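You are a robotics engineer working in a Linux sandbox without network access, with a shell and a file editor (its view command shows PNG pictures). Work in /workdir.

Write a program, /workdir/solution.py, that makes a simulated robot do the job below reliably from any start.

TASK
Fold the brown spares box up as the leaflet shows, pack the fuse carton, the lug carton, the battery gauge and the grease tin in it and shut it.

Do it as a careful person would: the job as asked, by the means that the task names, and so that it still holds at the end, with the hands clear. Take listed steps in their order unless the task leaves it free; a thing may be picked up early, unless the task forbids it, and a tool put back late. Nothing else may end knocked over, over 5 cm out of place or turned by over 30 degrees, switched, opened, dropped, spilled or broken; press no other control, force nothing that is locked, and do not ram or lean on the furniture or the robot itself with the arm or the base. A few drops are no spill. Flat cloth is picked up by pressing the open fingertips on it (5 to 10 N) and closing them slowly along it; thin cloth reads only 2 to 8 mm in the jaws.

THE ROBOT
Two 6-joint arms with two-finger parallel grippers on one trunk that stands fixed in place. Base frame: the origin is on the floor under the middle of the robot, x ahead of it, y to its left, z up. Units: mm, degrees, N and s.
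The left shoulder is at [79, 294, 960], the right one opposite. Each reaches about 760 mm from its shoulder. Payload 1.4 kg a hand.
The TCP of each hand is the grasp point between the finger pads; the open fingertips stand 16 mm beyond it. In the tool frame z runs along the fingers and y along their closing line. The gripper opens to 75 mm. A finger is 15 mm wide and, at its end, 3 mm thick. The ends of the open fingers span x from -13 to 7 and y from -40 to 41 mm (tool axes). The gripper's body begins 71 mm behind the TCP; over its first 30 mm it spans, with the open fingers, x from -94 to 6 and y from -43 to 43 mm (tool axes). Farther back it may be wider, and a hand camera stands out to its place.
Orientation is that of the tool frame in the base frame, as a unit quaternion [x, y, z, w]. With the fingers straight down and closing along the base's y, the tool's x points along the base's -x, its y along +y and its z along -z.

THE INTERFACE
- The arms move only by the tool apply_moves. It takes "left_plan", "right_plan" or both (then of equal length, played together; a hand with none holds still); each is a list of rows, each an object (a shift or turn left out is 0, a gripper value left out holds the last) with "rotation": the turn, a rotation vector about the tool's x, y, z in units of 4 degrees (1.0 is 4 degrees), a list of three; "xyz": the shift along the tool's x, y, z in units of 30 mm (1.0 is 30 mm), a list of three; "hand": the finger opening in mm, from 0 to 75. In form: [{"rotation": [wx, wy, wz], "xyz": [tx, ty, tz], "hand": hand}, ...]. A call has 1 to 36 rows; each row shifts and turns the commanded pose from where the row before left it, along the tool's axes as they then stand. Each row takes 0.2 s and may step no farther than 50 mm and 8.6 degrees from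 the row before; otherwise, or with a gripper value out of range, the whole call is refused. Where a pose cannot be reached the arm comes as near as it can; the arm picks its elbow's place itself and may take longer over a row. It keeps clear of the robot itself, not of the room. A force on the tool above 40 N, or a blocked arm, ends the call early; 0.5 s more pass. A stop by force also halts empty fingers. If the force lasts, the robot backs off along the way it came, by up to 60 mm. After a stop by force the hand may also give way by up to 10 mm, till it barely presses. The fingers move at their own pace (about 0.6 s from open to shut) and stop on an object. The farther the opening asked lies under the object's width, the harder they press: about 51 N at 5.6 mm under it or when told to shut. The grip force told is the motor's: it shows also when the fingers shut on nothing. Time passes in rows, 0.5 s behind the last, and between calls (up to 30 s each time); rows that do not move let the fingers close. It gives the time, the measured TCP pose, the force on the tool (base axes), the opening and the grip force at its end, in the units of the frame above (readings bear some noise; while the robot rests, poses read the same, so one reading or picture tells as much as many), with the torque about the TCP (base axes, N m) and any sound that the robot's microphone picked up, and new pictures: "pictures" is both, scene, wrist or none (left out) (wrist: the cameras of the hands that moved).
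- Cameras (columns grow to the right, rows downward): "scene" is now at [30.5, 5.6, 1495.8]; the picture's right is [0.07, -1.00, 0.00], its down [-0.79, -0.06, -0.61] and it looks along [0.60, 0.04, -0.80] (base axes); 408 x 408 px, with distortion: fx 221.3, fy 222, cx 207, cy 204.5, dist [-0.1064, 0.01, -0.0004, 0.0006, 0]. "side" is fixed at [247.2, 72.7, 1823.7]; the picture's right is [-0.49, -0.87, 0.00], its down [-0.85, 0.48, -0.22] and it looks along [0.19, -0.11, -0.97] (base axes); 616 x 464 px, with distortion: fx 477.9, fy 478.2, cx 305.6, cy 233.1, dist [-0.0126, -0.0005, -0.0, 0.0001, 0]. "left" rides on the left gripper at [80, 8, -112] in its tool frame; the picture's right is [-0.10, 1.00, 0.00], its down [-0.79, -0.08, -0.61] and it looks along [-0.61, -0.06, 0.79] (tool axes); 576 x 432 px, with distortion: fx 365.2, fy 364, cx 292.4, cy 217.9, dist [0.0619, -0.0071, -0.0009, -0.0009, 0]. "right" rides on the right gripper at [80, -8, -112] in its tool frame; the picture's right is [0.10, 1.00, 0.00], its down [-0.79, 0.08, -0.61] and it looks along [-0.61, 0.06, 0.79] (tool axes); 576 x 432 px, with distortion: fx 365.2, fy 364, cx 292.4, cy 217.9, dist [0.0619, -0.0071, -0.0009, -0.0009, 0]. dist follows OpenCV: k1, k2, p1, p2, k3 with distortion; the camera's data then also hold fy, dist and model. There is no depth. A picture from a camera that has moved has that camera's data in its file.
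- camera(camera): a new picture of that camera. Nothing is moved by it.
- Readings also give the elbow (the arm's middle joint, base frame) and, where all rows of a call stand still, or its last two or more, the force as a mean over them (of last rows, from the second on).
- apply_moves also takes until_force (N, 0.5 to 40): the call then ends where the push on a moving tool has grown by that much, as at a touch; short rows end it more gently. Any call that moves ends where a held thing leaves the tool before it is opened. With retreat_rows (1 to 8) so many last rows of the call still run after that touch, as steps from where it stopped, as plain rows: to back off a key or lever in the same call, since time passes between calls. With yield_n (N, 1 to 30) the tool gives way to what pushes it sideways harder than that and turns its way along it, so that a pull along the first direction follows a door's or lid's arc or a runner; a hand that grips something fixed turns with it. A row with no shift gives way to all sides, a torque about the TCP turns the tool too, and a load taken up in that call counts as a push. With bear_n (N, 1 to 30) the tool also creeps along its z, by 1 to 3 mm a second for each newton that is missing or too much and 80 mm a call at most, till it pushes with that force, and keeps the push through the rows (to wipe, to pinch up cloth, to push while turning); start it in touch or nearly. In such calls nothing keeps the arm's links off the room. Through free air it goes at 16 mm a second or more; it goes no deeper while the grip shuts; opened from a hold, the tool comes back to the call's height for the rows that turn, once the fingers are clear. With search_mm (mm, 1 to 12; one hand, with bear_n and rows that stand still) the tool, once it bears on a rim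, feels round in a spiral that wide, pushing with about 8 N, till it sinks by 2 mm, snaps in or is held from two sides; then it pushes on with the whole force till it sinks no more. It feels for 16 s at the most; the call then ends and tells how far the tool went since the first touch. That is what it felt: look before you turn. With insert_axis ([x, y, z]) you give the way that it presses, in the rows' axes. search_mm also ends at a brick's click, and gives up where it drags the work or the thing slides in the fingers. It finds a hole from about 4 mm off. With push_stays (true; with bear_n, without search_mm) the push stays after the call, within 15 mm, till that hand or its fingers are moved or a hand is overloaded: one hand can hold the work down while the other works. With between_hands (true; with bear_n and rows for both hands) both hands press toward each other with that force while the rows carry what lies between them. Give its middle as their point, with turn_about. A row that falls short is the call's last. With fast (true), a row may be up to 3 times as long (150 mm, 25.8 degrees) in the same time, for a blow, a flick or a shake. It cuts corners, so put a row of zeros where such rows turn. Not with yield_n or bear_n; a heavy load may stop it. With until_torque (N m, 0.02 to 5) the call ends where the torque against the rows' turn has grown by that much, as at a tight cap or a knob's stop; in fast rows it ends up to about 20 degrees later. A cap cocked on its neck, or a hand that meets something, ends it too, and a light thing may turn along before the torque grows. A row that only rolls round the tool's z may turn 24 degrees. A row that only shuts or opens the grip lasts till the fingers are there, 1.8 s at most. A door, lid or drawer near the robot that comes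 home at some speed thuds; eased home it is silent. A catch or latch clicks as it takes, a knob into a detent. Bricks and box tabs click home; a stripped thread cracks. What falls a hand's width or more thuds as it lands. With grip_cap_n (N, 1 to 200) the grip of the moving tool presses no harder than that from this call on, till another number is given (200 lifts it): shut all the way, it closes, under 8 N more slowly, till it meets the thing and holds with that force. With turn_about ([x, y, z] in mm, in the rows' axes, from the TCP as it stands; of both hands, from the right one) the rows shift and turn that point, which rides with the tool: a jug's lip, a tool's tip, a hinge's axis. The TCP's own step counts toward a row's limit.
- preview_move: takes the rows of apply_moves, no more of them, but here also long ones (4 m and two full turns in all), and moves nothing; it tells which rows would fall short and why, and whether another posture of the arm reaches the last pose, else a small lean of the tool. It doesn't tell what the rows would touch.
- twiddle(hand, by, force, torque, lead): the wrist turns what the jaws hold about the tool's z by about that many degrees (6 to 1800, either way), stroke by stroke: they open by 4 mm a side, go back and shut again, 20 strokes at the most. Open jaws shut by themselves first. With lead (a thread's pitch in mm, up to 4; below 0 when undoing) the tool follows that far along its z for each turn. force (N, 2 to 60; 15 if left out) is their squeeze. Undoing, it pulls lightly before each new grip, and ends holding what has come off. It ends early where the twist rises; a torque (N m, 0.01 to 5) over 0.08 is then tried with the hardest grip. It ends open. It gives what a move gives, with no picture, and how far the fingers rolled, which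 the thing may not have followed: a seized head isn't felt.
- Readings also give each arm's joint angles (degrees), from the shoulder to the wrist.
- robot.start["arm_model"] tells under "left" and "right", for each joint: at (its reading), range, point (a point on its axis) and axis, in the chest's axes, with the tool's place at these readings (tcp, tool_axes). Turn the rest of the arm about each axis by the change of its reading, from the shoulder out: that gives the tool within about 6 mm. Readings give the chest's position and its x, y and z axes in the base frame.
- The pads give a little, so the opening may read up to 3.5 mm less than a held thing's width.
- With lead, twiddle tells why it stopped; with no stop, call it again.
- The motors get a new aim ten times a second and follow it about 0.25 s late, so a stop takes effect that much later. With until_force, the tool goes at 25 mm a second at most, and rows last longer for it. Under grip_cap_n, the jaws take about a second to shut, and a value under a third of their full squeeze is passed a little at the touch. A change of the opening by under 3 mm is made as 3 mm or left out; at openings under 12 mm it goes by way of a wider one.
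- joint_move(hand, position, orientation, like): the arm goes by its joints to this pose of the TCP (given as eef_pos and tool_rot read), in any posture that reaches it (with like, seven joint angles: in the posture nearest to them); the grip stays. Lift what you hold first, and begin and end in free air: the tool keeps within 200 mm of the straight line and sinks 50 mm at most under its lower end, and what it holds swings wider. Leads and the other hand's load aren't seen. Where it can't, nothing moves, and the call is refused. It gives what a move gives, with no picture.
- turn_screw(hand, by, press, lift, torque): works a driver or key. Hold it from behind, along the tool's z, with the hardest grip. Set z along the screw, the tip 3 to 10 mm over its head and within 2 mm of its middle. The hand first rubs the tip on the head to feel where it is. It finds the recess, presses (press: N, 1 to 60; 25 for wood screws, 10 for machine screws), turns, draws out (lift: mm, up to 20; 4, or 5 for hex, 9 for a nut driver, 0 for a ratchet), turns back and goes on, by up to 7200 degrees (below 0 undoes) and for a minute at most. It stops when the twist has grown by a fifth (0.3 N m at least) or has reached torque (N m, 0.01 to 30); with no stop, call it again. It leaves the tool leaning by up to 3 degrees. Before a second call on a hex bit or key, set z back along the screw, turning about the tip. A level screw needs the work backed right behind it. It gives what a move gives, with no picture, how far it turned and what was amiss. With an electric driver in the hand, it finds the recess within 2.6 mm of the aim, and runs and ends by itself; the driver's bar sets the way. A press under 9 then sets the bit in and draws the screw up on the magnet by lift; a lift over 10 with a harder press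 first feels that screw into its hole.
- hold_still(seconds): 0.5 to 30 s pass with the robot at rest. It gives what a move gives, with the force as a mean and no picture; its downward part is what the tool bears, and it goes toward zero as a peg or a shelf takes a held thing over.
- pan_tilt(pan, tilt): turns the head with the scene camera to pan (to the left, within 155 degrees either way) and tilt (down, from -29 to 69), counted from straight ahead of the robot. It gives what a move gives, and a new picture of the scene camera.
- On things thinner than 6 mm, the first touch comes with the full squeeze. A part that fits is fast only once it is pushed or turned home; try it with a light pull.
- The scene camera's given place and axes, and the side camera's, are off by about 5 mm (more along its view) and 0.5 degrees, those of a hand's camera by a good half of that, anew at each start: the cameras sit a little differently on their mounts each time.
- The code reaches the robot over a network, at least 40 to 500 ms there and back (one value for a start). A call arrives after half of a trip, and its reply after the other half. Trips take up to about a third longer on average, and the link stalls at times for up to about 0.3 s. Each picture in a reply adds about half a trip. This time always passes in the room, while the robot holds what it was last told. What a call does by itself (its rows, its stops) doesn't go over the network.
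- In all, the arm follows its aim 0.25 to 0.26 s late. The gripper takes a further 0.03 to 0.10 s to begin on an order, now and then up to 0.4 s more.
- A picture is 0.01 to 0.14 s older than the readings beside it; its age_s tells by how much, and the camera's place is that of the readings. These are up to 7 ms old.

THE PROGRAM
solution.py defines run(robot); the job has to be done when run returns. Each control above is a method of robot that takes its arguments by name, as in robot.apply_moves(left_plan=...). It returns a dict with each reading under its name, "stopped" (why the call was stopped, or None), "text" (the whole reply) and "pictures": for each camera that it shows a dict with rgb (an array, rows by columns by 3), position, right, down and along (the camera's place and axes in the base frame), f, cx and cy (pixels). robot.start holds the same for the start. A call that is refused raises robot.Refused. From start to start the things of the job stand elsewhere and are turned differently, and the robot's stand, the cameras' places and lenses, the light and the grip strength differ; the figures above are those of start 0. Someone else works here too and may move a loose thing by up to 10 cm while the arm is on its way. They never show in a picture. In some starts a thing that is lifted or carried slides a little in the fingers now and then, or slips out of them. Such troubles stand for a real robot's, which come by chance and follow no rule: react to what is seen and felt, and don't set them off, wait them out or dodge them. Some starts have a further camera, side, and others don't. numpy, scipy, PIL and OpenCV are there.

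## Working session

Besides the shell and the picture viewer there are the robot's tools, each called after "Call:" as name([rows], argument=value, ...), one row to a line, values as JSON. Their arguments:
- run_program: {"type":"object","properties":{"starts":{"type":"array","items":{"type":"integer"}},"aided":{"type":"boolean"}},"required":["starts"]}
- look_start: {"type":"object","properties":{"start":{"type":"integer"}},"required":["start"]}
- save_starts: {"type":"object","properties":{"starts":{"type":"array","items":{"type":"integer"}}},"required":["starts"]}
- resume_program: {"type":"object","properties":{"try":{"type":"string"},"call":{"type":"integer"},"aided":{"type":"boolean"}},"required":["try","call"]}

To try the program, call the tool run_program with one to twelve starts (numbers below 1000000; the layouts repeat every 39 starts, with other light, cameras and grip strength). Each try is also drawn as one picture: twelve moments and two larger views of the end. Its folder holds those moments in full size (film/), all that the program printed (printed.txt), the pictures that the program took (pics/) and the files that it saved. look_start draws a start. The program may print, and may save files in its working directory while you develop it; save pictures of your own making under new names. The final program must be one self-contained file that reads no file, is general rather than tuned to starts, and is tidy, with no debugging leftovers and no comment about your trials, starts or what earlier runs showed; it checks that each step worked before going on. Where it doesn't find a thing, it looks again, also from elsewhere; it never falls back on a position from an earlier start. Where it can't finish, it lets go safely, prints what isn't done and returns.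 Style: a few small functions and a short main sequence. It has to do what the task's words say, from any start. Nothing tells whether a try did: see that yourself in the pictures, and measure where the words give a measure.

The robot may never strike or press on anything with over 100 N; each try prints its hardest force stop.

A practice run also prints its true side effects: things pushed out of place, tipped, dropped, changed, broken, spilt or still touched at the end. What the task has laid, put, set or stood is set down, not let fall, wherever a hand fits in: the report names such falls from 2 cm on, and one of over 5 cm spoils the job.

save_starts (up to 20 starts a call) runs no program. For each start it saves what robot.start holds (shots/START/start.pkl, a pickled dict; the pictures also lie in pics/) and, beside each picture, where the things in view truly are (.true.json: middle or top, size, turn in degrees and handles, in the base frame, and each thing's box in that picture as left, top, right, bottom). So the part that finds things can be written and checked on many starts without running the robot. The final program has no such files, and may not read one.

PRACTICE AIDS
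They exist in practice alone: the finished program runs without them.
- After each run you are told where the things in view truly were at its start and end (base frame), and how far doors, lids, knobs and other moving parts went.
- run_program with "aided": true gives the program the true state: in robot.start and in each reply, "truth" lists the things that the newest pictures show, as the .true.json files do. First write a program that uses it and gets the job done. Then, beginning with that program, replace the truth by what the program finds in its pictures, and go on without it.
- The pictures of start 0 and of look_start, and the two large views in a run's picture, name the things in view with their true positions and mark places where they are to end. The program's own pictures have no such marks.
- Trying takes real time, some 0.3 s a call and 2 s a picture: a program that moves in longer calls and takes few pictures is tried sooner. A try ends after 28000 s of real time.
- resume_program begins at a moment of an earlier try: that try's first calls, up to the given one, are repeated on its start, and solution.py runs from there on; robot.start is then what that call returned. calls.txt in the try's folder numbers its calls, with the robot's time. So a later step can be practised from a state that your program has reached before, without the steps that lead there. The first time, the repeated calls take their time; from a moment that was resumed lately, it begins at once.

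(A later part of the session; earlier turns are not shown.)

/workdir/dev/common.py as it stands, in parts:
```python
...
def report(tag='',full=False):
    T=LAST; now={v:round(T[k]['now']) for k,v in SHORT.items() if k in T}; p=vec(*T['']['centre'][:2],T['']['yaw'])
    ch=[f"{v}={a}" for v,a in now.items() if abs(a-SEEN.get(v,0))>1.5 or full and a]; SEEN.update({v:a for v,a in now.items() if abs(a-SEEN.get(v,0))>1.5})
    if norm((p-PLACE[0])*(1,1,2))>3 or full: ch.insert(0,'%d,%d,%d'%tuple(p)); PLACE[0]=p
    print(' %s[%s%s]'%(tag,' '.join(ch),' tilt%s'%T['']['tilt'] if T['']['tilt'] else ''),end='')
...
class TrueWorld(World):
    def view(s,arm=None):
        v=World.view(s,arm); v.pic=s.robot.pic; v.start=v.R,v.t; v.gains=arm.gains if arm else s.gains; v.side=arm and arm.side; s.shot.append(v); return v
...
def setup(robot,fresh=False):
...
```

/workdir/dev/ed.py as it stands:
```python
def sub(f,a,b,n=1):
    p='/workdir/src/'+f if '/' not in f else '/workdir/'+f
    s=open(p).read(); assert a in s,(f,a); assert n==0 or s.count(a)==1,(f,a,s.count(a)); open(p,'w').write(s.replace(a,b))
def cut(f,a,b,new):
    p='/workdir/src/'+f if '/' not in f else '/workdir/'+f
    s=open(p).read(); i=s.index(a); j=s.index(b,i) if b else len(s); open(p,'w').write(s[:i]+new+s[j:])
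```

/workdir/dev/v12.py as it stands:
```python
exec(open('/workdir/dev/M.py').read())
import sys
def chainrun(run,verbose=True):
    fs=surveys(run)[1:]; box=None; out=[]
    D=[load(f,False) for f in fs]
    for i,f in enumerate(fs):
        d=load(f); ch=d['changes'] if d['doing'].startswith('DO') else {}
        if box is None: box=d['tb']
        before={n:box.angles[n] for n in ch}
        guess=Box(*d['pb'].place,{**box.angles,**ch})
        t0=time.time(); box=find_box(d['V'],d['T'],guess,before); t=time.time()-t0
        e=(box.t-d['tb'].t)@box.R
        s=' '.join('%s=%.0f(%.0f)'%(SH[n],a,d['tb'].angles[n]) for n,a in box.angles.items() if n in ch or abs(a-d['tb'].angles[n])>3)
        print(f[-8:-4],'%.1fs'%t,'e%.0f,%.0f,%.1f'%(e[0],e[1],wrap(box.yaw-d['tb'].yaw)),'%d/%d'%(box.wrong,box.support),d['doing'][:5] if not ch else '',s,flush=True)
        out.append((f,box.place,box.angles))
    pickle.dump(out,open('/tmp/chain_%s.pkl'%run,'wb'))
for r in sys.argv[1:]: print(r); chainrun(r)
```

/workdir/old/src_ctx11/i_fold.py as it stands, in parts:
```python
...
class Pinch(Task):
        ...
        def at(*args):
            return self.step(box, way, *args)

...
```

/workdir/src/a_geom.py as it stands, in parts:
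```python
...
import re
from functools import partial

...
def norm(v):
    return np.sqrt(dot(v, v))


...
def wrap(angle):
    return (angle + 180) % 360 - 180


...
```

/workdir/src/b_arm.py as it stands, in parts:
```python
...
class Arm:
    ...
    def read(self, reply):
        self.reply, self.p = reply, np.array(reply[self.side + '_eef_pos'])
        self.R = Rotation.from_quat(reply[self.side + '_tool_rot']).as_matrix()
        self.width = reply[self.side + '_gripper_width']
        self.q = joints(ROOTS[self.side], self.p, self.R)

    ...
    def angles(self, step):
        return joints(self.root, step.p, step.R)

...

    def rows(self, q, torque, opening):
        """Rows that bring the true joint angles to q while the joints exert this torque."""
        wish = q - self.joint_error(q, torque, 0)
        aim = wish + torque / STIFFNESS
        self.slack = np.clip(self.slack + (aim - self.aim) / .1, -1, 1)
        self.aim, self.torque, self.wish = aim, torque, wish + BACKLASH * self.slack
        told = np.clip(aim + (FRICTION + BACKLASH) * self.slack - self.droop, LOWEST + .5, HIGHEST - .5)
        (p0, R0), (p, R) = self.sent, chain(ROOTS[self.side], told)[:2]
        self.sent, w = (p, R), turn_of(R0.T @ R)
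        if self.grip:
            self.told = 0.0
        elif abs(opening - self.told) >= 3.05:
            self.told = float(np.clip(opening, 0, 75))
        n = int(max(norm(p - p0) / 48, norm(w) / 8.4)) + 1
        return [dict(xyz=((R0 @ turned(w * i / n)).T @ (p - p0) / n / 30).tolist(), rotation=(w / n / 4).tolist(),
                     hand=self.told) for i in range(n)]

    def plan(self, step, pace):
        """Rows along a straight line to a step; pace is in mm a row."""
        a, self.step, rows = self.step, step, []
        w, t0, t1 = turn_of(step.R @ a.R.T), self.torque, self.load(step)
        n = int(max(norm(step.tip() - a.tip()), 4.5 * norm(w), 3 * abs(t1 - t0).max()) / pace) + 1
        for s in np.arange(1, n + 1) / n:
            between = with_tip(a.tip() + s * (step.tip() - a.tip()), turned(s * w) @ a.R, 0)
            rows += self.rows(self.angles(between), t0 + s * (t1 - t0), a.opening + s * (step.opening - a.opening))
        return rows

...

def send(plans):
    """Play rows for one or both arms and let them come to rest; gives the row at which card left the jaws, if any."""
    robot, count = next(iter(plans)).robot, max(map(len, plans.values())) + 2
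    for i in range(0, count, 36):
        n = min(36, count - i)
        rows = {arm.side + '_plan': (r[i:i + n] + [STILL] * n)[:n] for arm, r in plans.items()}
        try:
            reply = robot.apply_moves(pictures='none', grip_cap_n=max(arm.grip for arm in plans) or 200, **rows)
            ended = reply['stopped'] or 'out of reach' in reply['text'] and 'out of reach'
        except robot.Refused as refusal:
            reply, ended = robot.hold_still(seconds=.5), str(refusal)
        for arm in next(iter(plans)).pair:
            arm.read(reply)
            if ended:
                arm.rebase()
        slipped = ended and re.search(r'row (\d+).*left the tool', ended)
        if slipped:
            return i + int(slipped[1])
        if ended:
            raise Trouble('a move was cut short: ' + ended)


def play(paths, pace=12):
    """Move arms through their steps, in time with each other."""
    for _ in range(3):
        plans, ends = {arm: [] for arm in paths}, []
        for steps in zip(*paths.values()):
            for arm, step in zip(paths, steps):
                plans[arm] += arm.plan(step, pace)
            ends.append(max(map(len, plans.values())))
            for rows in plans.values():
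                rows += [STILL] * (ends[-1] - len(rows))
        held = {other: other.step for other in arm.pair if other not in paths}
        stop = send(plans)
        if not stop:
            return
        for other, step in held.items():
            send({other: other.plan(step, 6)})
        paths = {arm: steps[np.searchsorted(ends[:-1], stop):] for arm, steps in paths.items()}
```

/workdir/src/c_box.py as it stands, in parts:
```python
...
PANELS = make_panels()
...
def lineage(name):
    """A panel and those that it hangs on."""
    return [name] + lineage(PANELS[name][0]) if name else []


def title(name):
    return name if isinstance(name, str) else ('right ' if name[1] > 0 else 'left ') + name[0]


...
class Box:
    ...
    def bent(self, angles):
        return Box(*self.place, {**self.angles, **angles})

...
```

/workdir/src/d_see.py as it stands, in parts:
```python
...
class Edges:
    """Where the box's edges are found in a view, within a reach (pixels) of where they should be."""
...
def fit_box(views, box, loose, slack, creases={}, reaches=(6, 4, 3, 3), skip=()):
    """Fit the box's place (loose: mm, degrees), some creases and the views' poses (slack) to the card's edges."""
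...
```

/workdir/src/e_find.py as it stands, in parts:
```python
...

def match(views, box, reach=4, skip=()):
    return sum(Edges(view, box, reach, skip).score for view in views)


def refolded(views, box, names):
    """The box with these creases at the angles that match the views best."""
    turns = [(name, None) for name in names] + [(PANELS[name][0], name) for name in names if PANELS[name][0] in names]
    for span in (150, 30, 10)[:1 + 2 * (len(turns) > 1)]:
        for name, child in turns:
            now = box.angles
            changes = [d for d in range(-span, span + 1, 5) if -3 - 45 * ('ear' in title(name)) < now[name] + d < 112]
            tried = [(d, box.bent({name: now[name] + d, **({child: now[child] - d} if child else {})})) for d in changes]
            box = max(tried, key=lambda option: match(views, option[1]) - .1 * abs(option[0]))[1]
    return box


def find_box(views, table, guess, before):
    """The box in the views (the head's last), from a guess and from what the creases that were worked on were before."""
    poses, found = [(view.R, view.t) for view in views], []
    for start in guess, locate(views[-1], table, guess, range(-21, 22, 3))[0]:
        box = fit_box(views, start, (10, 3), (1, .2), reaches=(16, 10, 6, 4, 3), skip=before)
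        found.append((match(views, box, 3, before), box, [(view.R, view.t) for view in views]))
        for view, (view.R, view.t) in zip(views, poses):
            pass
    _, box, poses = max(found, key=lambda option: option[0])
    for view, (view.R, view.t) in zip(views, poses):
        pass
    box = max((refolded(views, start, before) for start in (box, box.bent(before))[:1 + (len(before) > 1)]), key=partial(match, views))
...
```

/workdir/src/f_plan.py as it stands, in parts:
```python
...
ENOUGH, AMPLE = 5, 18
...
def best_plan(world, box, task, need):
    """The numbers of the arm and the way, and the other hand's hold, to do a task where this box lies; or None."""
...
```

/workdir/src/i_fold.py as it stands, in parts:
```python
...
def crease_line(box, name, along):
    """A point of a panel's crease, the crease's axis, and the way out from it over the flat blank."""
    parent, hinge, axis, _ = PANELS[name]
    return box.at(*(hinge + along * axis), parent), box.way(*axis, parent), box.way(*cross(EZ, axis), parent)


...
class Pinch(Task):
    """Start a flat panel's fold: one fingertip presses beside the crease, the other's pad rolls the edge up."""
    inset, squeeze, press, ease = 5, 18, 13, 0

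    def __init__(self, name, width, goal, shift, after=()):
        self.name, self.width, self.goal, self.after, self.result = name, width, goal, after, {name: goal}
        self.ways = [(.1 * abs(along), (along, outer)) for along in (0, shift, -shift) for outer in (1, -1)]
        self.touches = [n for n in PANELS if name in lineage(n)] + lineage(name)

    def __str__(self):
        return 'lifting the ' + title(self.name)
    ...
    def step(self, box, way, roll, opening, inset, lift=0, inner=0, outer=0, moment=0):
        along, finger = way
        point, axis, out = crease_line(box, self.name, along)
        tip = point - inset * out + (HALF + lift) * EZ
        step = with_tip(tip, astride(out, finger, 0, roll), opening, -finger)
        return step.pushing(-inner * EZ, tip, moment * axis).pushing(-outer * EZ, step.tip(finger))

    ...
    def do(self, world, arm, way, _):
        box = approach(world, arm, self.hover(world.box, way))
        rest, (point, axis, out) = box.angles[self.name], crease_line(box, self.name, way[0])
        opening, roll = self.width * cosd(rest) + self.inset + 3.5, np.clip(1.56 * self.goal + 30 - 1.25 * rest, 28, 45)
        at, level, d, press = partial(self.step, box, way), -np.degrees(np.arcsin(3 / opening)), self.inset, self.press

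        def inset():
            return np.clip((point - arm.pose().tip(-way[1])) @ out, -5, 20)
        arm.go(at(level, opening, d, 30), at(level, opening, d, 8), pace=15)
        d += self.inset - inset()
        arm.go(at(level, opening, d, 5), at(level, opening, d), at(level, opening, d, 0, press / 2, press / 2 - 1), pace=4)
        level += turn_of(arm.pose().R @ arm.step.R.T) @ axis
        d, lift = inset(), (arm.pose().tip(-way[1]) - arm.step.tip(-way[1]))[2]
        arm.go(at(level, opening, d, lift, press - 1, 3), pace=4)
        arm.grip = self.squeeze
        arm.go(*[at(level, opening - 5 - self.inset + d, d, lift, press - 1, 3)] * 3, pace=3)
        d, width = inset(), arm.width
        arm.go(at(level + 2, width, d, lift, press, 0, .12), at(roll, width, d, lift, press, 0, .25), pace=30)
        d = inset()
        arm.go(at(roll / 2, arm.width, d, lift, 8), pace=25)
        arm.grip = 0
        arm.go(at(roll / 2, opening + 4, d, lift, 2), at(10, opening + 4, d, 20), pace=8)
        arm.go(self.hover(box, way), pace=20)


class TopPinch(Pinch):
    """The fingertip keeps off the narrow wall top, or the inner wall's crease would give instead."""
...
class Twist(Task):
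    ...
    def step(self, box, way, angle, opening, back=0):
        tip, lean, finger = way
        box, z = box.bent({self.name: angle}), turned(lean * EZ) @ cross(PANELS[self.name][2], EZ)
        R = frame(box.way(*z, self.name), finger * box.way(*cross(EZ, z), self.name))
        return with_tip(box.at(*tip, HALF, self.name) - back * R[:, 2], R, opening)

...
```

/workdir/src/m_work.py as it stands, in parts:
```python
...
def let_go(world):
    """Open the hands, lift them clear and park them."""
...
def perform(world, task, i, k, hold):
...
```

```bash
cd /workdir
python3 - <<'E'
exec(open('/workdir/dev/ed.py').read())
sub('b_arm.py',"    def rows(self, q, torque, opening):","    def rows(self, q, torque, opening, fast):")
sub('b_arm.py',"n = int(max(norm(p - p0) / 48, norm(w) / 8.4)) + 1","n = int(max(norm(p - p0) / 48, norm(w) / 8.4) / (3 if fast else 1)) + 1")
sub('b_arm.py',"            rows += self.rows(self.angles(between), t0 + s * (t1 - t0), a.opening + s * (step.opening - a.opening))",
"            rows += self.rows(self.angles(between), t0 + s * (t1 - t0), a.opening + s * (step.opening - a.opening), pace > 48)")
sub('b_arm.py',"def send(plans):","def send(plans, fast=False):")
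sub('b_arm.py',"grip_cap_n=max(arm.grip for arm in plans) or 200, **rows)","grip_cap_n=max(arm.grip for arm in plans) or 200, fast=fast, **rows)")
sub('b_arm.py',"stop = send(plans)\n","stop = send(plans, pace > 48)\n")
sub('i_fold.py',"inset, squeeze, press, ease = 5, 18, 13, 0","inset, squeeze, press, ease, pace = 5, 18, 13, 0, 30")
sub('i_fold.py',"at(roll, width, d, lift, press, 0, .25), pace=30)\n","at(roll, width, d, lift, press, 0, .25), pace=self.pace)\n        print(' w%.0f>%.0f d%.0f>%.0f' % (width, arm.width, d, inset()), end='')\n")
cut('e_find.py',"def match(views",None,'''def match(views, box, reach=4, skip=()):
    return sum(Edges(view, box, reach, skip).score for view in views)


def refolded(views, box, names):
    """The box with these creases at the angles that match the views best."""
    turns = [(name, None) for name in names] + [(PANELS[name][0], name) for name in names if PANELS[name][0] in names]
    for span in (150, 30, 10)[:1 + 2 * (len(turns) > 1)]:
        for name, child in turns:
            now = box.angles
            changes = [d for d in range(-span, span + 1, 5) if -3 - 45 * ('ear' in title(name)) < now[name] + d < 112]
            tried = [(d, box.bent({name: now[name] + d, **({child: now[child] - d} if child else {})})) for d in changes]
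            box = max(tried, key=lambda option: match(views, option[1]) - .1 * abs(option[0]), default=(0, box))[1]
    return box


def find_box(views, start, before):
    """The box and how well it matches, from a rough guess; before holds the earlier angles of the creases in doubt."""
    views = list(map(copy, views))
    box = fit_box(views, start, (10, 3), (1, .2), reaches=(16, 10, 6, 4, 3), skip=before)
    box = max((refolded(views, guess, before) for guess in (box, box.bent(before))[:1 + (len(before) > 1)]),
              key=partial(match, views))
    limbs = {lineage(name)[-2] for name in before}
    loose = {name: 3 for name in PANELS if name in before or abs(box.angles[name]) > 3 and limbs & set(lineage(name))}
    box = fit_box(views, box, (3, 1), (1, .2), loose)
    return box, match(views, box)
''')
sub('a_geom.py',"from functools import partial","from copy import copy\nfrom functools import partial")
E
cat > dev/t26.py <<'E'
SIDE={'F':(5,18,13,30),'G':(5,18,13,75),'H':(5,21,15,75)}
TOP={'F':(11,13,16,30),'G':(11,13,16,75),'H':(9,15,16,75)}
def trial(robot):
    st=int(os.getcwd().split('start')[-1]); w=setup(robot); w.auto=False; k=st
    for t in (Pinch(('side',1),48,35,24),Pinch(('side',-1),48,35,24),TopPinch('top',53.3,35,24)):
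        for n in range(4):
            k+=1; v='GHF'[k%3] if n==0 else 'GH'[k%2]; t.inset,t.squeeze,t.press,t.pace=(TOP if t.name=='top' else SIDE)[v]
            plan=best_plan(w,w.box,t,ENOUGH)
            if not plan: k-=1; break
            p,ax,out=crease_line(w.box,t.name,0); r=p-w.arms[plan[0]].root
            print('\n',v,title(t.name),'lr'[plan[0]],'%d,%d'%(norm(r[:2]),wrap(np.degrees(np.arctan2(out[1],out[0])-np.arctan2(r[1],r[0])))),end='')
            before={t.name:w.box.angles[t.name]}; old=w.box
            try: perform(w,t,*plan)
            except Trouble as e: print(' again',end=''); let_go(w)
            w.box=find_box([w.view(a) for a in w.arms]+[w.view()],w.box,before)[0]; print(' => %.0f'%w.box.angles[t.name],((w.box.t-old.t)@w.box.R)[:2].round(),end=''); report()
            if w.box.angles[t.name]>(13 if t.name=='top' else 6): break
E
python3 dev/build.py dev/t26.py; cat dev/q; ls dev/cal; cat dev/mock.py | head -40
```

```text
#!/bin/bash
# q RUN START [width]
/workdir/dev/p ${3:-170} $1_start$2 | grep -v '^ *File\|^ *\^\|^ *~\|^ *[a-z_]*(.*)$\|Traceback\|try: trial\|assert count\|^left 1\|^right 1' | sed 's/DO //; s/lifting the/P/; s/folding the/F/; s/again: a move was cut short: stopped in row [0-9]* ([a-z]* hand): the force[^[]*/AGAIN /; s/stopped in row/row/; s/\. / /g'
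0.pkl
1.pkl
12.pkl
16.pkl
17.pkl
2.pkl
3.pkl
4.pkl
5.pkl
6.pkl
8.pkl
9.pkl
# smoke test: an ideal robot, no physics
import sys
src=open('o1.py').read().split("if __name__")[0]; exec(src)
class Mock:
    class Refused(Exception): pass
    def __init__(s,st):
        s.start=st; s.n=0; s.t=0; s.P={k:(vec(*st[k+'_eef_pos']),Rotation.from_quat(st[k+'_tool_rot']).as_matrix()) for k in ROOTS}; s.w={k:75. for k in ROOTS}; s.thick=3
    def reply(s):
        s.n+=1; o=dict(stopped=None,text='click',time=s.t)
        for k,(p,R) in s.P.items(): o[k+'_eef_pos']=p; o[k+'_tool_rot']=Rotation.from_matrix(R).as_quat(); o[k+'_gripper_width']=max(s.w[k],s.thick)
        return o
    def apply_moves(s,**kw):
        for k in ROOTS:
            for r in kw.get(k+'_plan',[]):
                p,R=s.P[k]; assert norm(vec(*r['xyz']))*30<=50 and norm(vec(*r.get('rotation',ZERO)))*4<=8.6; s.P[k]=p+R@vec(*r['xyz'])*30,R@turned(4*vec(*r.get('rotation',ZERO))); s.w[k]=r.get('hand',s.w[k]); assert 0<=s.w[k]<=75
        s.t+=.2*max(len(kw.get(k+'_plan',[])) for k in ROOTS)+.7; return s.reply()
    def hold_still(s,seconds): s.t+=seconds; return s.reply()
    def joint_move(s,hand,position,orientation): return s.reply()
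    def camera(s,camera): return dict(pictures={camera:s.start['pictures'][camera]})
def smoke(st):
    w0=make(st); w=World(Mock(u.start(st))); w.table,w.box,w.items=w0.table,w0.box,w0.items; w.gains=1; go_home(w)
    w.look=lambda arm:w.box; w.look_at=lambda arm,item:item
    globals()['check_grip']=lambda *a:None; globals()['held_shift']=lambda *a:ZERO
    tasks=all_tasks(w)
    for it in range(60):
        P=[t for t in tasks if not t.done(w.box)]
        if not P: break
        free(w); m=next(filter(None,moves(w,P)),None); f,a=m.func,m.args
        try: m()
        except Trouble as e: print(describe(w,m),e); let_go(w)
        if f is perform and isinstance(a[1],Pack): w.packed.add(a[1].name)
        if f is perform and isinstance(a[1],Pinch): w.box=w.box.bent({a[1].name:a[1].goal+3})
        if f is set_aside: w.items[a[3].name]=a[3]
        if f is tow:
            if a[2].tip()[2]>TABLE+10: i=min(w.items.values(),key=lambda i:norm(i.place[:2]-a[2].tip()[:2])); w.items[i.name]=Item(i.name,*(i.place+a[3]))
            else: w.box=w.box.moved(*(vec(*w.box.place)+a[3]))
    print(st,'left',len(P),'t',round(w.robot.t),'calls',w.robot.n)
for st in sys.argv[1:]: smoke(int(st))
```

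Call:
run_program(starts=[0,1,2,3,4,5,6,8,9,12,16,17], aided=true)

```text
start 0: the program ran to its end; ended at 76 s after 51 calls; force stops 0; side effects: none; picture: runs/069_start0/film.png
truly, at the start (base frame, mm): brown spares box middle [416.0, 65.0, 741.0], turned -169.0 degrees; fuse carton middle [366.0, 419.0, 749.0], turned 59.0 degrees; brown spares box inside top [416.0, 64.0, 743.0], turned -169.0 degrees; lug carton middle [524.0, 359.0, 750.0], turned -31.0 degrees; battery gauge middle [457.0, -380.0, 750.0], turned 108.0 degrees; grease tin middle [522.0, -293.0, 749.0], turned 139.0 degrees; brown spares box inner wall middle [385.0, 217.0, 741.0], turned to 0.0 degrees (shut 90.0, open 0.0); brown spares box wall top middle [390.0, 191.0, 741.0], turned to -0.0 degrees (shut 90.0, open 0.0); brown spares box front wall middle [396.0, 164.0, 741.0], turned to -0.0 degrees (shut 90.0, open 0.0); brown spares box right front ear middle [277.0, 142.0, 741.0], turned to -0.0 degrees (shut 90.0, open 0.0); brown spares box right side middle [297.0, 42.0, 741.0], turned to 0.0 degrees (shut 90.0, open 0.0); brown spares box left front ear middle [514.0, 189.0, 741.0], turned to -0.0 degrees (shut 90.0, open 0.0); brown spares box left side middle [534.0, 89.0, 741.0], turned to 0.0 degrees (shut 90.0, open 0.0); brown spares box back wall middle [435.0, -33.0, 741.0], turned to -0.0 degrees (shut 90.0, open 0.0); brown spares box right back ear middle [317.0, -57.0, 741.0], turned to 0.0 degrees (shut 90.0, open 0.0); brown spares box left back ear middle [553.0, -9.0, 741.0], turned to 0.0 degrees (shut 90.0, open 0.0)
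truly, at the end (base frame, mm): brown spares box middle [414.0, 66.0, 742.0], turned -169.0 degrees; fuse carton middle [366.0, 419.0, 749.0], turned 59.0 degrees; brown spares box inside top [414.0, 64.0, 743.0], turned -169.0 degrees; lug carton middle [524.0, 359.0, 750.0], turned -31.0 degrees; battery gauge middle [457.0, -380.0, 750.0], turned 108.0 degrees; grease tin middle [522.0, -293.0, 749.0], turned 139.0 degrees; brown spares box inner wall middle [384.0, 217.0, 750.0], turned to 0.9 degrees (shut 90.0, open 0.0); brown spares box wall top middle [389.0, 192.0, 742.0], turned to 16.5 degrees (shut 90.0, open 0.0); brown spares box lid flap middle [471.0, -216.0, 741.0], turned to 0.0 degrees (shut 90.0, open 0.0); brown spares box front wall middle [394.0, 165.0, 742.0], turned to -0.2 degrees (shut 90.0, open 0.0); brown spares box right lid wing middle [345.0, -151.0, 742.0], turned to 0.0 degrees (shut 90.0, open 0.0); brown spares box right front ear middle [276.0, 143.0, 742.0], turned to 0.4 degrees (shut 90.0, open 0.0); brown spares box left front ear middle [512.0, 190.0, 742.0], turned to 0.5 degrees (shut 90.0, open 0.0); brown spares box lid middle [453.0, -126.0, 741.0], turned to 0.0 degrees (shut 90.0, open 0.0); brown spares box right back ear middle [316.0, -56.0, 742.0], turned to 0.0 degrees (shut 90.0, open 0.0)
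truly, parts that move: brown spares box inner wall turns from 90 (shut) to 0 (open) degrees: 0 at the start, -1.2 to 12.9 on the way, 0.9 at the end; brown spares box wall top turns from 90 (shut) to 0 (open) degrees: -0 at the start, -0 to 41.3 on the way, 16.5 at the end; brown spares box front wall turns from 90 (shut) to 0 (open) degrees: -0 at the start, -0.2 to -0 on the way, -0.2 at the end; brown spares box right front ear turns from 90 (shut) to 0 (open) degrees: -0 at the start, -0 to 0.4 on the way, 0.4 at the end; brown spares box right side turns from 90 (shut) to 0 (open) degrees: 0 at the start, 0 to 0 on the way, 0 at the end; brown spares box left front ear turns from 90 (shut) to 0 (open) degrees: -0 at the start, -0 to 0.5 on the way, 0.5 at the end; brown spares box left side turns from 90 (shut) to 0 (open) degrees: 0 at the start, 0 to 0 on the way, 0 at the end; brown spares box back wall turns from 90 (shut) to 0 (open) degrees: -0 at the start, -0 to -0 on the way, 0 at the end

start 1: the program ran to its end; ended at 81 s after 51 calls; force stops 0; side effects: none; picture: runs/069_start1/film.png
truly, at the start (base frame, mm): brown spares box middle [319.0, 90.0, 741.0], turned 176.0 degrees; fuse carton middle [310.0, 347.0, 749.0], turned -131.0 degrees; brown spares box inside top [319.0, 88.0, 743.0], turned 176.0 degrees; lug carton middle [359.0, 444.0, 750.0], turned -39.0 degrees; battery gauge middle [385.0, -407.0, 750.0], turned -174.0 degrees; grease tin middle [508.0, -290.0, 749.0], turned -113.0 degrees; brown spares box lid middle [305.0, -106.0, 741.0], turned to 0.0 degrees (shut 90.0, open 0.0); brown spares box lid flap middle [298.0, -196.0, 741.0], turned to 0.0 degrees (shut 90.0, open 0.0); brown spares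 box left lid wing middle [414.0, -117.0, 741.0], turned to 0.0 degrees (shut 90.0, open 0.0); brown spares box back wall middle [311.0, -10.0, 741.0], turned to -0.0 degrees (shut 90.0, open 0.0); brown spares box right lid wing middle [194.0, -101.0, 741.0], turned to 0.0 degrees (shut 90.0, open 0.0); brown spares box front wall middle [326.0, 191.0, 741.0], turned to -0.0 degrees (shut 90.0, open 0.0); brown spares box wall top middle [328.0, 218.0, 741.0], turned to -0.0 degrees (shut 90.0, open 0.0); brown spares box right front ear middle [206.0, 201.0, 741.0], turned to -0.0 degrees (shut 90.0, open 0.0); brown spares box inner wall middle [330.0, 245.0, 741.0], turned to 0.0 degrees (shut 90.0, open 0.0); brown spares box left back ear middle [432.0, -18.0, 741.0], turned to 0.0 degrees (shut 90.0, open 0.0)
truly, at the end (base frame, mm): brown spares box middle [321.0, 99.0, 742.0], turned 175.0 degrees; fuse carton middle [310.0, 347.0, 749.0], turned -131.0 degrees; brown spares box inside top [321.0, 97.0, 743.0], turned 175.0 degrees; lug carton middle [359.0, 444.0, 750.0], turned -39.0 degrees; battery gauge middle [385.0, -407.0, 750.0], turned -174.0 degrees; grease tin middle [508.0, -290.0, 749.0], turned -113.0 degrees; brown spares box inner wall middle [333.0, 252.0, 750.0], turned to -0.1 degrees (shut 90.0, open 0.0); brown spares box wall top middle [331.0, 226.0, 742.0], turned to 15.9 degrees (shut 90.0, open 0.0); brown spares box front wall middle [329.0, 199.0, 742.0], turned to -0.0 degrees (shut 90.0, open 0.0); brown spares box lid flap middle [298.0, -188.0, 741.0], turned to 0.0 degrees (shut 90.0, open 0.0); brown spares box left front ear middle [448.0, 191.0, 749.0], turned to 0.0 degrees (shut 90.0, open 0.0); brown spares box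 right front ear middle [209.0, 210.0, 742.0], turned to 0.0 degrees (shut 90.0, open 0.0); brown spares box left lid wing middle [415.0, -109.0, 742.0], turned to 0.1 degrees (shut 90.0, open 0.0); brown spares box lid middle [305.0, -97.0, 741.0], turned to 0.0 degrees (shut 90.0, open 0.0); brown spares box left side middle [440.0, 89.0, 749.0], turned to 18.1 degrees (shut 90.0, open 0.0); brown spares box right side middle [200.0, 108.0, 742.0], turned to 0.0 degrees (shut 90.0, open 0.0)
truly, parts that move: brown spares box lid turns from 90 (shut) to 0 (open) degrees: 0 at the start, -0.1 to 0 on the way, 0 at the end; brown spares box lid flap turns from 90 (shut) to 0 (open) degrees: 0 at the start, 0 to 0 on the way, 0 at the end; brown spares box left lid wing turns from 90 (shut) to 0 (open) degrees: 0 at the start, 0 to 0.1 on the way, 0.1 at the end; brown spares box back wall turns from 90 (shut) to 0 (open) degrees: -0 at the start, -0 to 0.1 on the way, -0 at the end; brown spares box right lid wing turns from 90 (shut) to 0 (open) degrees: 0 at the start, 0 to 0 on the way, -0 at the end; brown spares box front wall turns from 90 (shut) to 0 (open) degrees: -0 at the start, -0.2 to 0.1 on the way, -0 at the end; brown spares box wall top turns from 90 (shut) to 0 (open) degrees: -0 at the start, -0 to 15.9 on the way, 15.9 at the end; brown spares box right front ear turns from 90 (shut) to 0 (open) degrees: -0 at the start, -0 to -0 on the way, 0 at the end

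start 2: the program ran to its end; ended at 136 s after 65 calls; force stops 0; side effects: none; picture: runs/069_start2/film.png
truly, at the start (base frame, mm): brown spares box middle [439.0, 100.0, 741.0], turned -156.0 degrees; fuse carton middle [561.0, 364.0, 749.0], turned -77.0 degrees; brown spares box inside top [439.0, 98.0, 743.0], turned -156.0 degrees; lug carton middle [405.0, 357.0, 750.0], turned -117.0 degrees; battery gauge middle [330.0, -270.0, 750.0], turned 120.0 degrees; grease tin middle [483.0, -333.0, 749.0], turned 4.0 degrees; brown spares box inner wall middle [376.0, 242.0, 741.0], turned to 0.0 degrees (shut 90.0, open 0.0); brown spares box wall top middle [387.0, 217.0, 741.0], turned to -0.0 degrees (shut 90.0, open 0.0); brown spares box front wall middle [398.0, 192.0, 741.0], turned to -0.0 degrees (shut 90.0, open 0.0); brown spares box right front ear middle [287.0, 145.0, 741.0], turned to -0.0 degrees (shut 90.0, open 0.0); brown spares box right back ear middle [369.0, -40.0, 741.0], turned to 0.0 degrees (shut 90.0, open 0.0); brown spares box right side middle [328.0, 51.0, 741.0], turned to 0.0 degrees (shut 90.0, open 0.0); brown spares box right lid wing middle [419.0, -127.0, 741.0], turned to 0.0 degrees (shut 90.0, open 0.0); brown spares box left front ear middle [508.0, 242.0, 741.0], turned to -0.0 degrees (shut 90.0, open 0.0); brown spares box left side middle [549.0, 149.0, 741.0], turned to 0.0 degrees (shut 90.0, open 0.0); brown spares box back wall middle [480.0, 8.0, 741.0], turned to -0.0 degrees (shut 90.0, open 0.0)
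truly, at the end (base frame, mm): brown spares box middle [435.0, 96.0, 742.0], turned -156.0 degrees; fuse carton middle [561.0, 364.0, 749.0], turned -77.0 degrees; brown spares box inside top [436.0, 95.0, 743.0], turned -156.0 degrees; lug carton middle [405.0, 357.0, 750.0], turned -117.0 degrees; battery gauge middle [330.0, -270.0, 750.0], turned 120.0 degrees; grease tin middle [483.0, -333.0, 749.0], turned 4.0 degrees; brown spares box inner wall middle [372.0, 236.0, 751.0], turned to 1.0 degrees (shut 90.0, open 0.0); brown spares box wall top middle [383.0, 213.0, 743.0], turned to 17.2 degrees (shut 90.0, open 0.0); brown spares box front wall middle [394.0, 188.0, 742.0], turned to -0.2 degrees (shut 90.0, open 0.0); brown spares box left front ear middle [502.0, 239.0, 748.0], turned to 0.0 degrees (shut 90.0, open 0.0); brown spares box right front ear middle [283.0, 140.0, 745.0], turned to -0.0 degrees (shut 90.0, open 0.0); brown spares box right lid wing middle [416.0, -131.0, 742.0], turned to 0.0 degrees (shut 90.0, open 0.0); brown spares box lid flap middle [553.0, -166.0, 741.0], turned to 0.0 degrees (shut 90.0, open 0.0); brown spares box left side middle [544.0, 145.0, 748.0], turned to 15.7 degrees (shut 90.0, open 0.0); brown spares box right back ear middle [366.0, -45.0, 745.0], turned to 0.0 degrees (shut 90.0, open 0.0); brown spares box right side middle [325.0, 47.0, 745.0], turned to 8.2 degrees (shut 90.0, open 0.0)
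truly, parts that move: brown spares box inner wall turns from 90 (shut) to 0 (open) degrees: 0 at the start, -1.3 to 10.5 on the way, 1 at the end; brown spares box wall top turns from 90 (shut) to 0 (open) degrees: -0 at the start, -0 to 38.3 on the way, 17.2 at the end; brown spares box front wall turns from 90 (shut) to 0 (open) degrees: -0 at the start, -0.2 to 0.2 on the way, -0.2 at the end; brown spares box right front ear turns from 90 (shut) to 0 (open) degrees: -0 at the start, -0 to -0 on the way, -0 at the end; brown spares box right back ear turns from 90 (shut) to 0 (open) degrees: 0 at the start, 0 to 0.1 on the way, 0 at the end; brown spares box right side turns from 90 (shut) to 0 (open) degrees: 0 at the start, 0 to 8.2 on the way, 8.2 at the end; brown spares box right lid wing turns from 90 (shut) to 0 (open) degrees: 0 at the start, 0 to 0 on the way, 0 at the end; brown spares box left front ear turns from 90 (shut) to 0 (open) degrees: -0 at the start, -0 to -0 on the way, 0 at the end

start 3: the program ran to its end; ended at 37 s after 23 calls; force stops 0; side effects: none; picture: runs/069_start3/film.png
truly, at the start (base frame, mm): brown spares box middle [395.0, 60.0, 741.0], turned 11.0 degrees; fuse carton middle [478.0, 471.0, 749.0], turned -136.0 degrees; brown spares box inside top [394.0, 62.0, 743.0], turned 11.0 degrees; lug carton middle [299.0, 533.0, 750.0], turned -26.0 degrees; battery gauge middle [371.0, -257.0, 750.0], turned 48.0 degrees; grease tin middle [263.0, -168.0, 749.0], turned -119.0 degrees; brown spares box left front ear middle [297.0, -64.0, 741.0], turned to -0.0 degrees (shut 90.0, open 0.0); brown spares box left side middle [276.0, 37.0, 741.0], turned to 0.0 degrees (shut 90.0, open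 0.0); brown spares box lid middle [356.0, 253.0, 741.0], turned to 0.0 degrees (shut 90.0, open 0.0); brown spares box left lid wing middle [247.0, 234.0, 741.0], turned to 0.0 degrees (shut 90.0, open 0.0); brown spares box lid flap middle [338.0, 342.0, 741.0], turned to 0.0 degrees (shut 90.0, open 0.0); brown spares box back wall middle [375.0, 159.0, 741.0], turned to -0.0 degrees (shut 90.0, open 0.0); brown spares box left back ear middle [257.0, 135.0, 741.0], turned to 0.0 degrees (shut 90.0, open 0.0); brown spares box front wall middle [415.0, -38.0, 741.0], turned to -0.0 degrees (shut 90.0, open 0.0); brown spares box wall top middle [420.0, -65.0, 741.0], turned to -0.0 degrees (shut 90.0, open 0.0); brown spares box right lid wing middle [464.0, 278.0, 741.0], turned to 0.0 degrees (shut 90.0, open 0.0)
truly, at the end (base frame, mm): brown spares box middle [394.0, 60.0, 741.0], turned 11.0 degrees; fuse carton middle [478.0, 471.0, 749.0], turned -136.0 degrees; brown spares box inside top [394.0, 62.0, 743.0], turned 11.0 degrees; lug carton middle [299.0, 533.0, 750.0], turned -26.0 degrees; battery gauge middle [371.0, -257.0, 750.0], turned 48.0 degrees; grease tin middle [263.0, -168.0, 749.0], turned -119.0 degrees; brown spares box lid flap middle [337.0, 342.0, 741.0], turned to -0.0 degrees (shut 90.0, open 0.0); brown spares box lid middle [355.0, 252.0, 742.0], turned to -0.0 degrees (shut 90.0, open 0.0); brown spares box right lid wing middle [463.0, 277.0, 742.0], turned to -0.0 degrees (shut 90.0, open 0.0); brown spares box left lid wing middle [247.0, 234.0, 742.0], turned to 0.0 degrees (shut 90.0, open 0.0); brown spares box back wall middle [374.0, 159.0, 742.0], turned to 0.0 degrees (shut 90.0, open 0.0); brown spares box left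 back ear middle [257.0, 135.0, 748.0], turned to 0.1 degrees (shut 90.0, open 0.0); brown spares box right back ear middle [492.0, 182.0, 742.0], turned to 0.0 degrees (shut 90.0, open 0.0); leaflet middle [649.0, 223.0, 873.0], turned -91.0 degrees; brown spares box inner wall middle [425.0, -92.0, 742.0], turned to -0.0 degrees (shut 90.0, open 0.0); brown spares box left front ear middle [297.0, -64.0, 748.0], turned to -0.0 degrees (shut 90.0, open 0.0)
truly, parts that move: brown spares box left front ear turns from 90 (shut) to 0 (open) degrees: -0 at the start, -0 to -0 on the way, -0 at the end; brown spares box left side turns from 90 (shut) to 0 (open) degrees: 0 at the start, 0 to 48.7 on the way, 16.6 at the end; brown spares box lid turns from 90 (shut) to 0 (open) degrees: 0 at the start, -0.1 to 0 on the way, -0 at the end; brown spares box left lid wing turns from 90 (shut) to 0 (open) degrees: 0 at the start, 0 to 0 on the way, 0 at the end; brown spares box lid flap turns from 90 (shut) to 0 (open) degrees: 0 at the start, 0 to 0 on the way, -0 at the end; brown spares box back wall turns from 90 (shut) to 0 (open) degrees: -0 at the start, -0 to 0.1 on the way, 0 at the end; brown spares box left back ear turns from 90 (shut) to 0 (open) degrees: 0 at the start, 0 to 0.1 on the way, 0.1 at the end; brown spares box front wall turns from 90 (shut) to 0 (open) degrees: -0 at the start, -0 to 0.2 on the way, 0.2 at the end

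start 4: the program ran to its end; ended at 8 s after 9 calls; force stops 0; side effects: none; picture: runs/069_start4/film.png
truly, at the start (base frame, mm): brown spares box middle [499.0, 61.0, 741.0], turned -179.0 degrees; fuse carton middle [437.0, 458.0, 749.0], turned -142.0 degrees; brown spares box inside top [499.0, 59.0, 743.0], turned -179.0 degrees; lug carton middle [388.0, 312.0, 750.0], turned -87.0 degrees; battery gauge middle [380.0, -229.0, 750.0], turned -163.0 degrees; grease tin middle [493.0, -338.0, 749.0], turned 16.0 degrees; brown spares box right back ear middle [380.0, -41.0, 741.0], turned to 0.0 degrees (shut 90.0, open 0.0); brown spares box right lid wing middle [391.0, -140.0, 741.0], turned to 0.0 degrees (shut 90.0, open 0.0); brown spares box right side middle [378.0, 60.0, 741.0], turned to 0.0 degrees (shut 90.0, open 0.0); brown spares box right front ear middle [377.0, 162.0, 741.0], turned to -0.0 degrees (shut 90.0, open 0.0); brown spares box lid middle [501.0, -135.0, 741.0], turned to 0.0 degrees (shut 90.0, open 0.0); brown spares box back wall middle [500.0, -40.0, 741.0], turned to -0.0 degrees (shut 90.0, open 0.0); brown spares box inner wall middle [497.0, 216.0, 741.0], turned to 0.0 degrees (shut 90.0, open 0.0); brown spares box lid flap middle [502.0, -226.0, 741.0], turned to 0.0 degrees (shut 90.0, open 0.0); brown spares box wall top middle [497.0, 189.0, 741.0], turned to -0.0 degrees (shut 90.0, open 0.0); brown spares box front wall middle [498.0, 162.0, 741.0], turned to -0.0 degrees (shut 90.0, open 0.0)
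truly, at the end (base frame, mm): brown spares box middle [499.0, 61.0, 741.0], turned -179.0 degrees; fuse carton middle [437.0, 458.0, 749.0], turned -142.0 degrees; brown spares box inside top [499.0, 59.0, 743.0], turned -179.0 degrees; lug carton middle [388.0, 312.0, 750.0], turned -87.0 degrees; battery gauge middle [380.0, -229.0, 750.0], turned -163.0 degrees; grease tin middle [493.0, -338.0, 749.0], turned 16.0 degrees; brown spares box right front ear middle [377.0, 162.0, 741.0], turned to -0.0 degrees (shut 90.0, open 0.0); brown spares box lid flap middle [502.0, -226.0, 741.0], turned to 0.0 degrees (shut 90.0, open 0.0); brown spares box inner wall middle [497.0, 216.0, 741.0], turned to 0.0 degrees (shut 90.0, open 0.0); brown spares box right lid wing middle [391.0, -140.0, 741.0], turned to 0.0 degrees (shut 90.0, open 0.0); brown spares box wall top middle [497.0, 189.0, 741.0], turned to -0.0 degrees (shut 90.0, open 0.0); brown spares box front wall middle [498.0, 162.0, 741.0], turned to -0.0 degrees (shut 90.0, open 0.0); brown spares box lid middle [501.0, -135.0, 741.0], turned to 0.0 degrees (shut 90.0, open 0.0); brown spares box right side middle [378.0, 60.0, 741.0], turned to 0.0 degrees (shut 90.0, open 0.0)
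truly, parts that move: brown spares box right back ear turns from 90 (shut) to 0 (open) degrees: 0 at the start, 0 to 0 on the way, 0 at the end; brown spares box right lid wing turns from 90 (shut) to 0 (open) degrees: 0 at the start, 0 to 0 on the way, 0 at the end; brown spares box right side turns from 90 (shut) to 0 (open) degrees: 0 at the start, 0 to 0 on the way, 0 at the end; brown spares box right front ear turns from 90 (shut) to 0 (open) degrees: -0 at the start, -0 to -0 on the way, -0 at the end; brown spares box lid turns from 90 (shut) to 0 (open) degrees: 0 at the start, 0 to 0 on the way, 0 at the end; brown spares box back wall turns from 90 (shut) to 0 (open) degrees: -0 at the start, -0 to -0 on the way, -0 at the end; brown spares box inner wall turns from 90 (shut) to 0 (open) degrees: 0 at the start, 0 to 0 on the way, 0 at the end; brown spares box lid flap turns from 90 (shut) to 0 (open) degrees: 0 at the start, 0 to 0 on the way, 0 at the end

start 5: the program ran to its end; ended at 84 s after 53 calls; force stops 0; side effects: none; picture: runs/069_start5/film.png
truly, at the start (base frame, mm): brown spares box middle [367.0, -42.0, 741.0], turned 169.0 degrees; fuse carton middle [310.0, 313.0, 749.0], turned -57.0 degrees; brown spares box inside top [367.0, -43.0, 743.0], turned 169.0 degrees; lug carton middle [483.0, 388.0, 750.0], turned -91.0 degrees; battery gauge middle [499.0, -364.0, 750.0], turned -20.0 degrees; grease tin middle [405.0, -412.0, 749.0], turned -101.0 degrees; brown spares box lid middle [330.0, -234.0, 741.0], turned to -0.0 degrees (shut 90.0, open 0.0); brown spares box right front ear middle [268.0, 82.0, 741.0], turned to -0.0 degrees (shut 90.0, open 0.0); brown spares box back wall middle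 [348.0, -140.0, 741.0], turned to -0.0 degrees (shut 90.0, open 0.0); brown spares box wall top middle [391.0, 84.0, 741.0], turned to -0.0 degrees (shut 90.0, open 0.0); brown spares box inner wall middle [396.0, 111.0, 741.0], turned to -0.0 degrees (shut 90.0, open 0.0); brown spares box front wall middle [386.0, 57.0, 741.0], turned to -0.0 degrees (shut 90.0, open 0.0); brown spares box left lid wing middle [437.0, -258.0, 741.0], turned to 0.0 degrees (shut 90.0, open 0.0); brown spares box right lid wing middle [221.0, -216.0, 741.0], turned to 0.0 degrees (shut 90.0, open 0.0); brown spares box lid flap middle [312.0, -324.0, 741.0], turned to 0.0 degrees (shut 90.0, open 0.0); brown spares box left back ear middle [466.0, -163.0, 741.0], turned to 0.0 degrees (shut 90.0, open 0.0)
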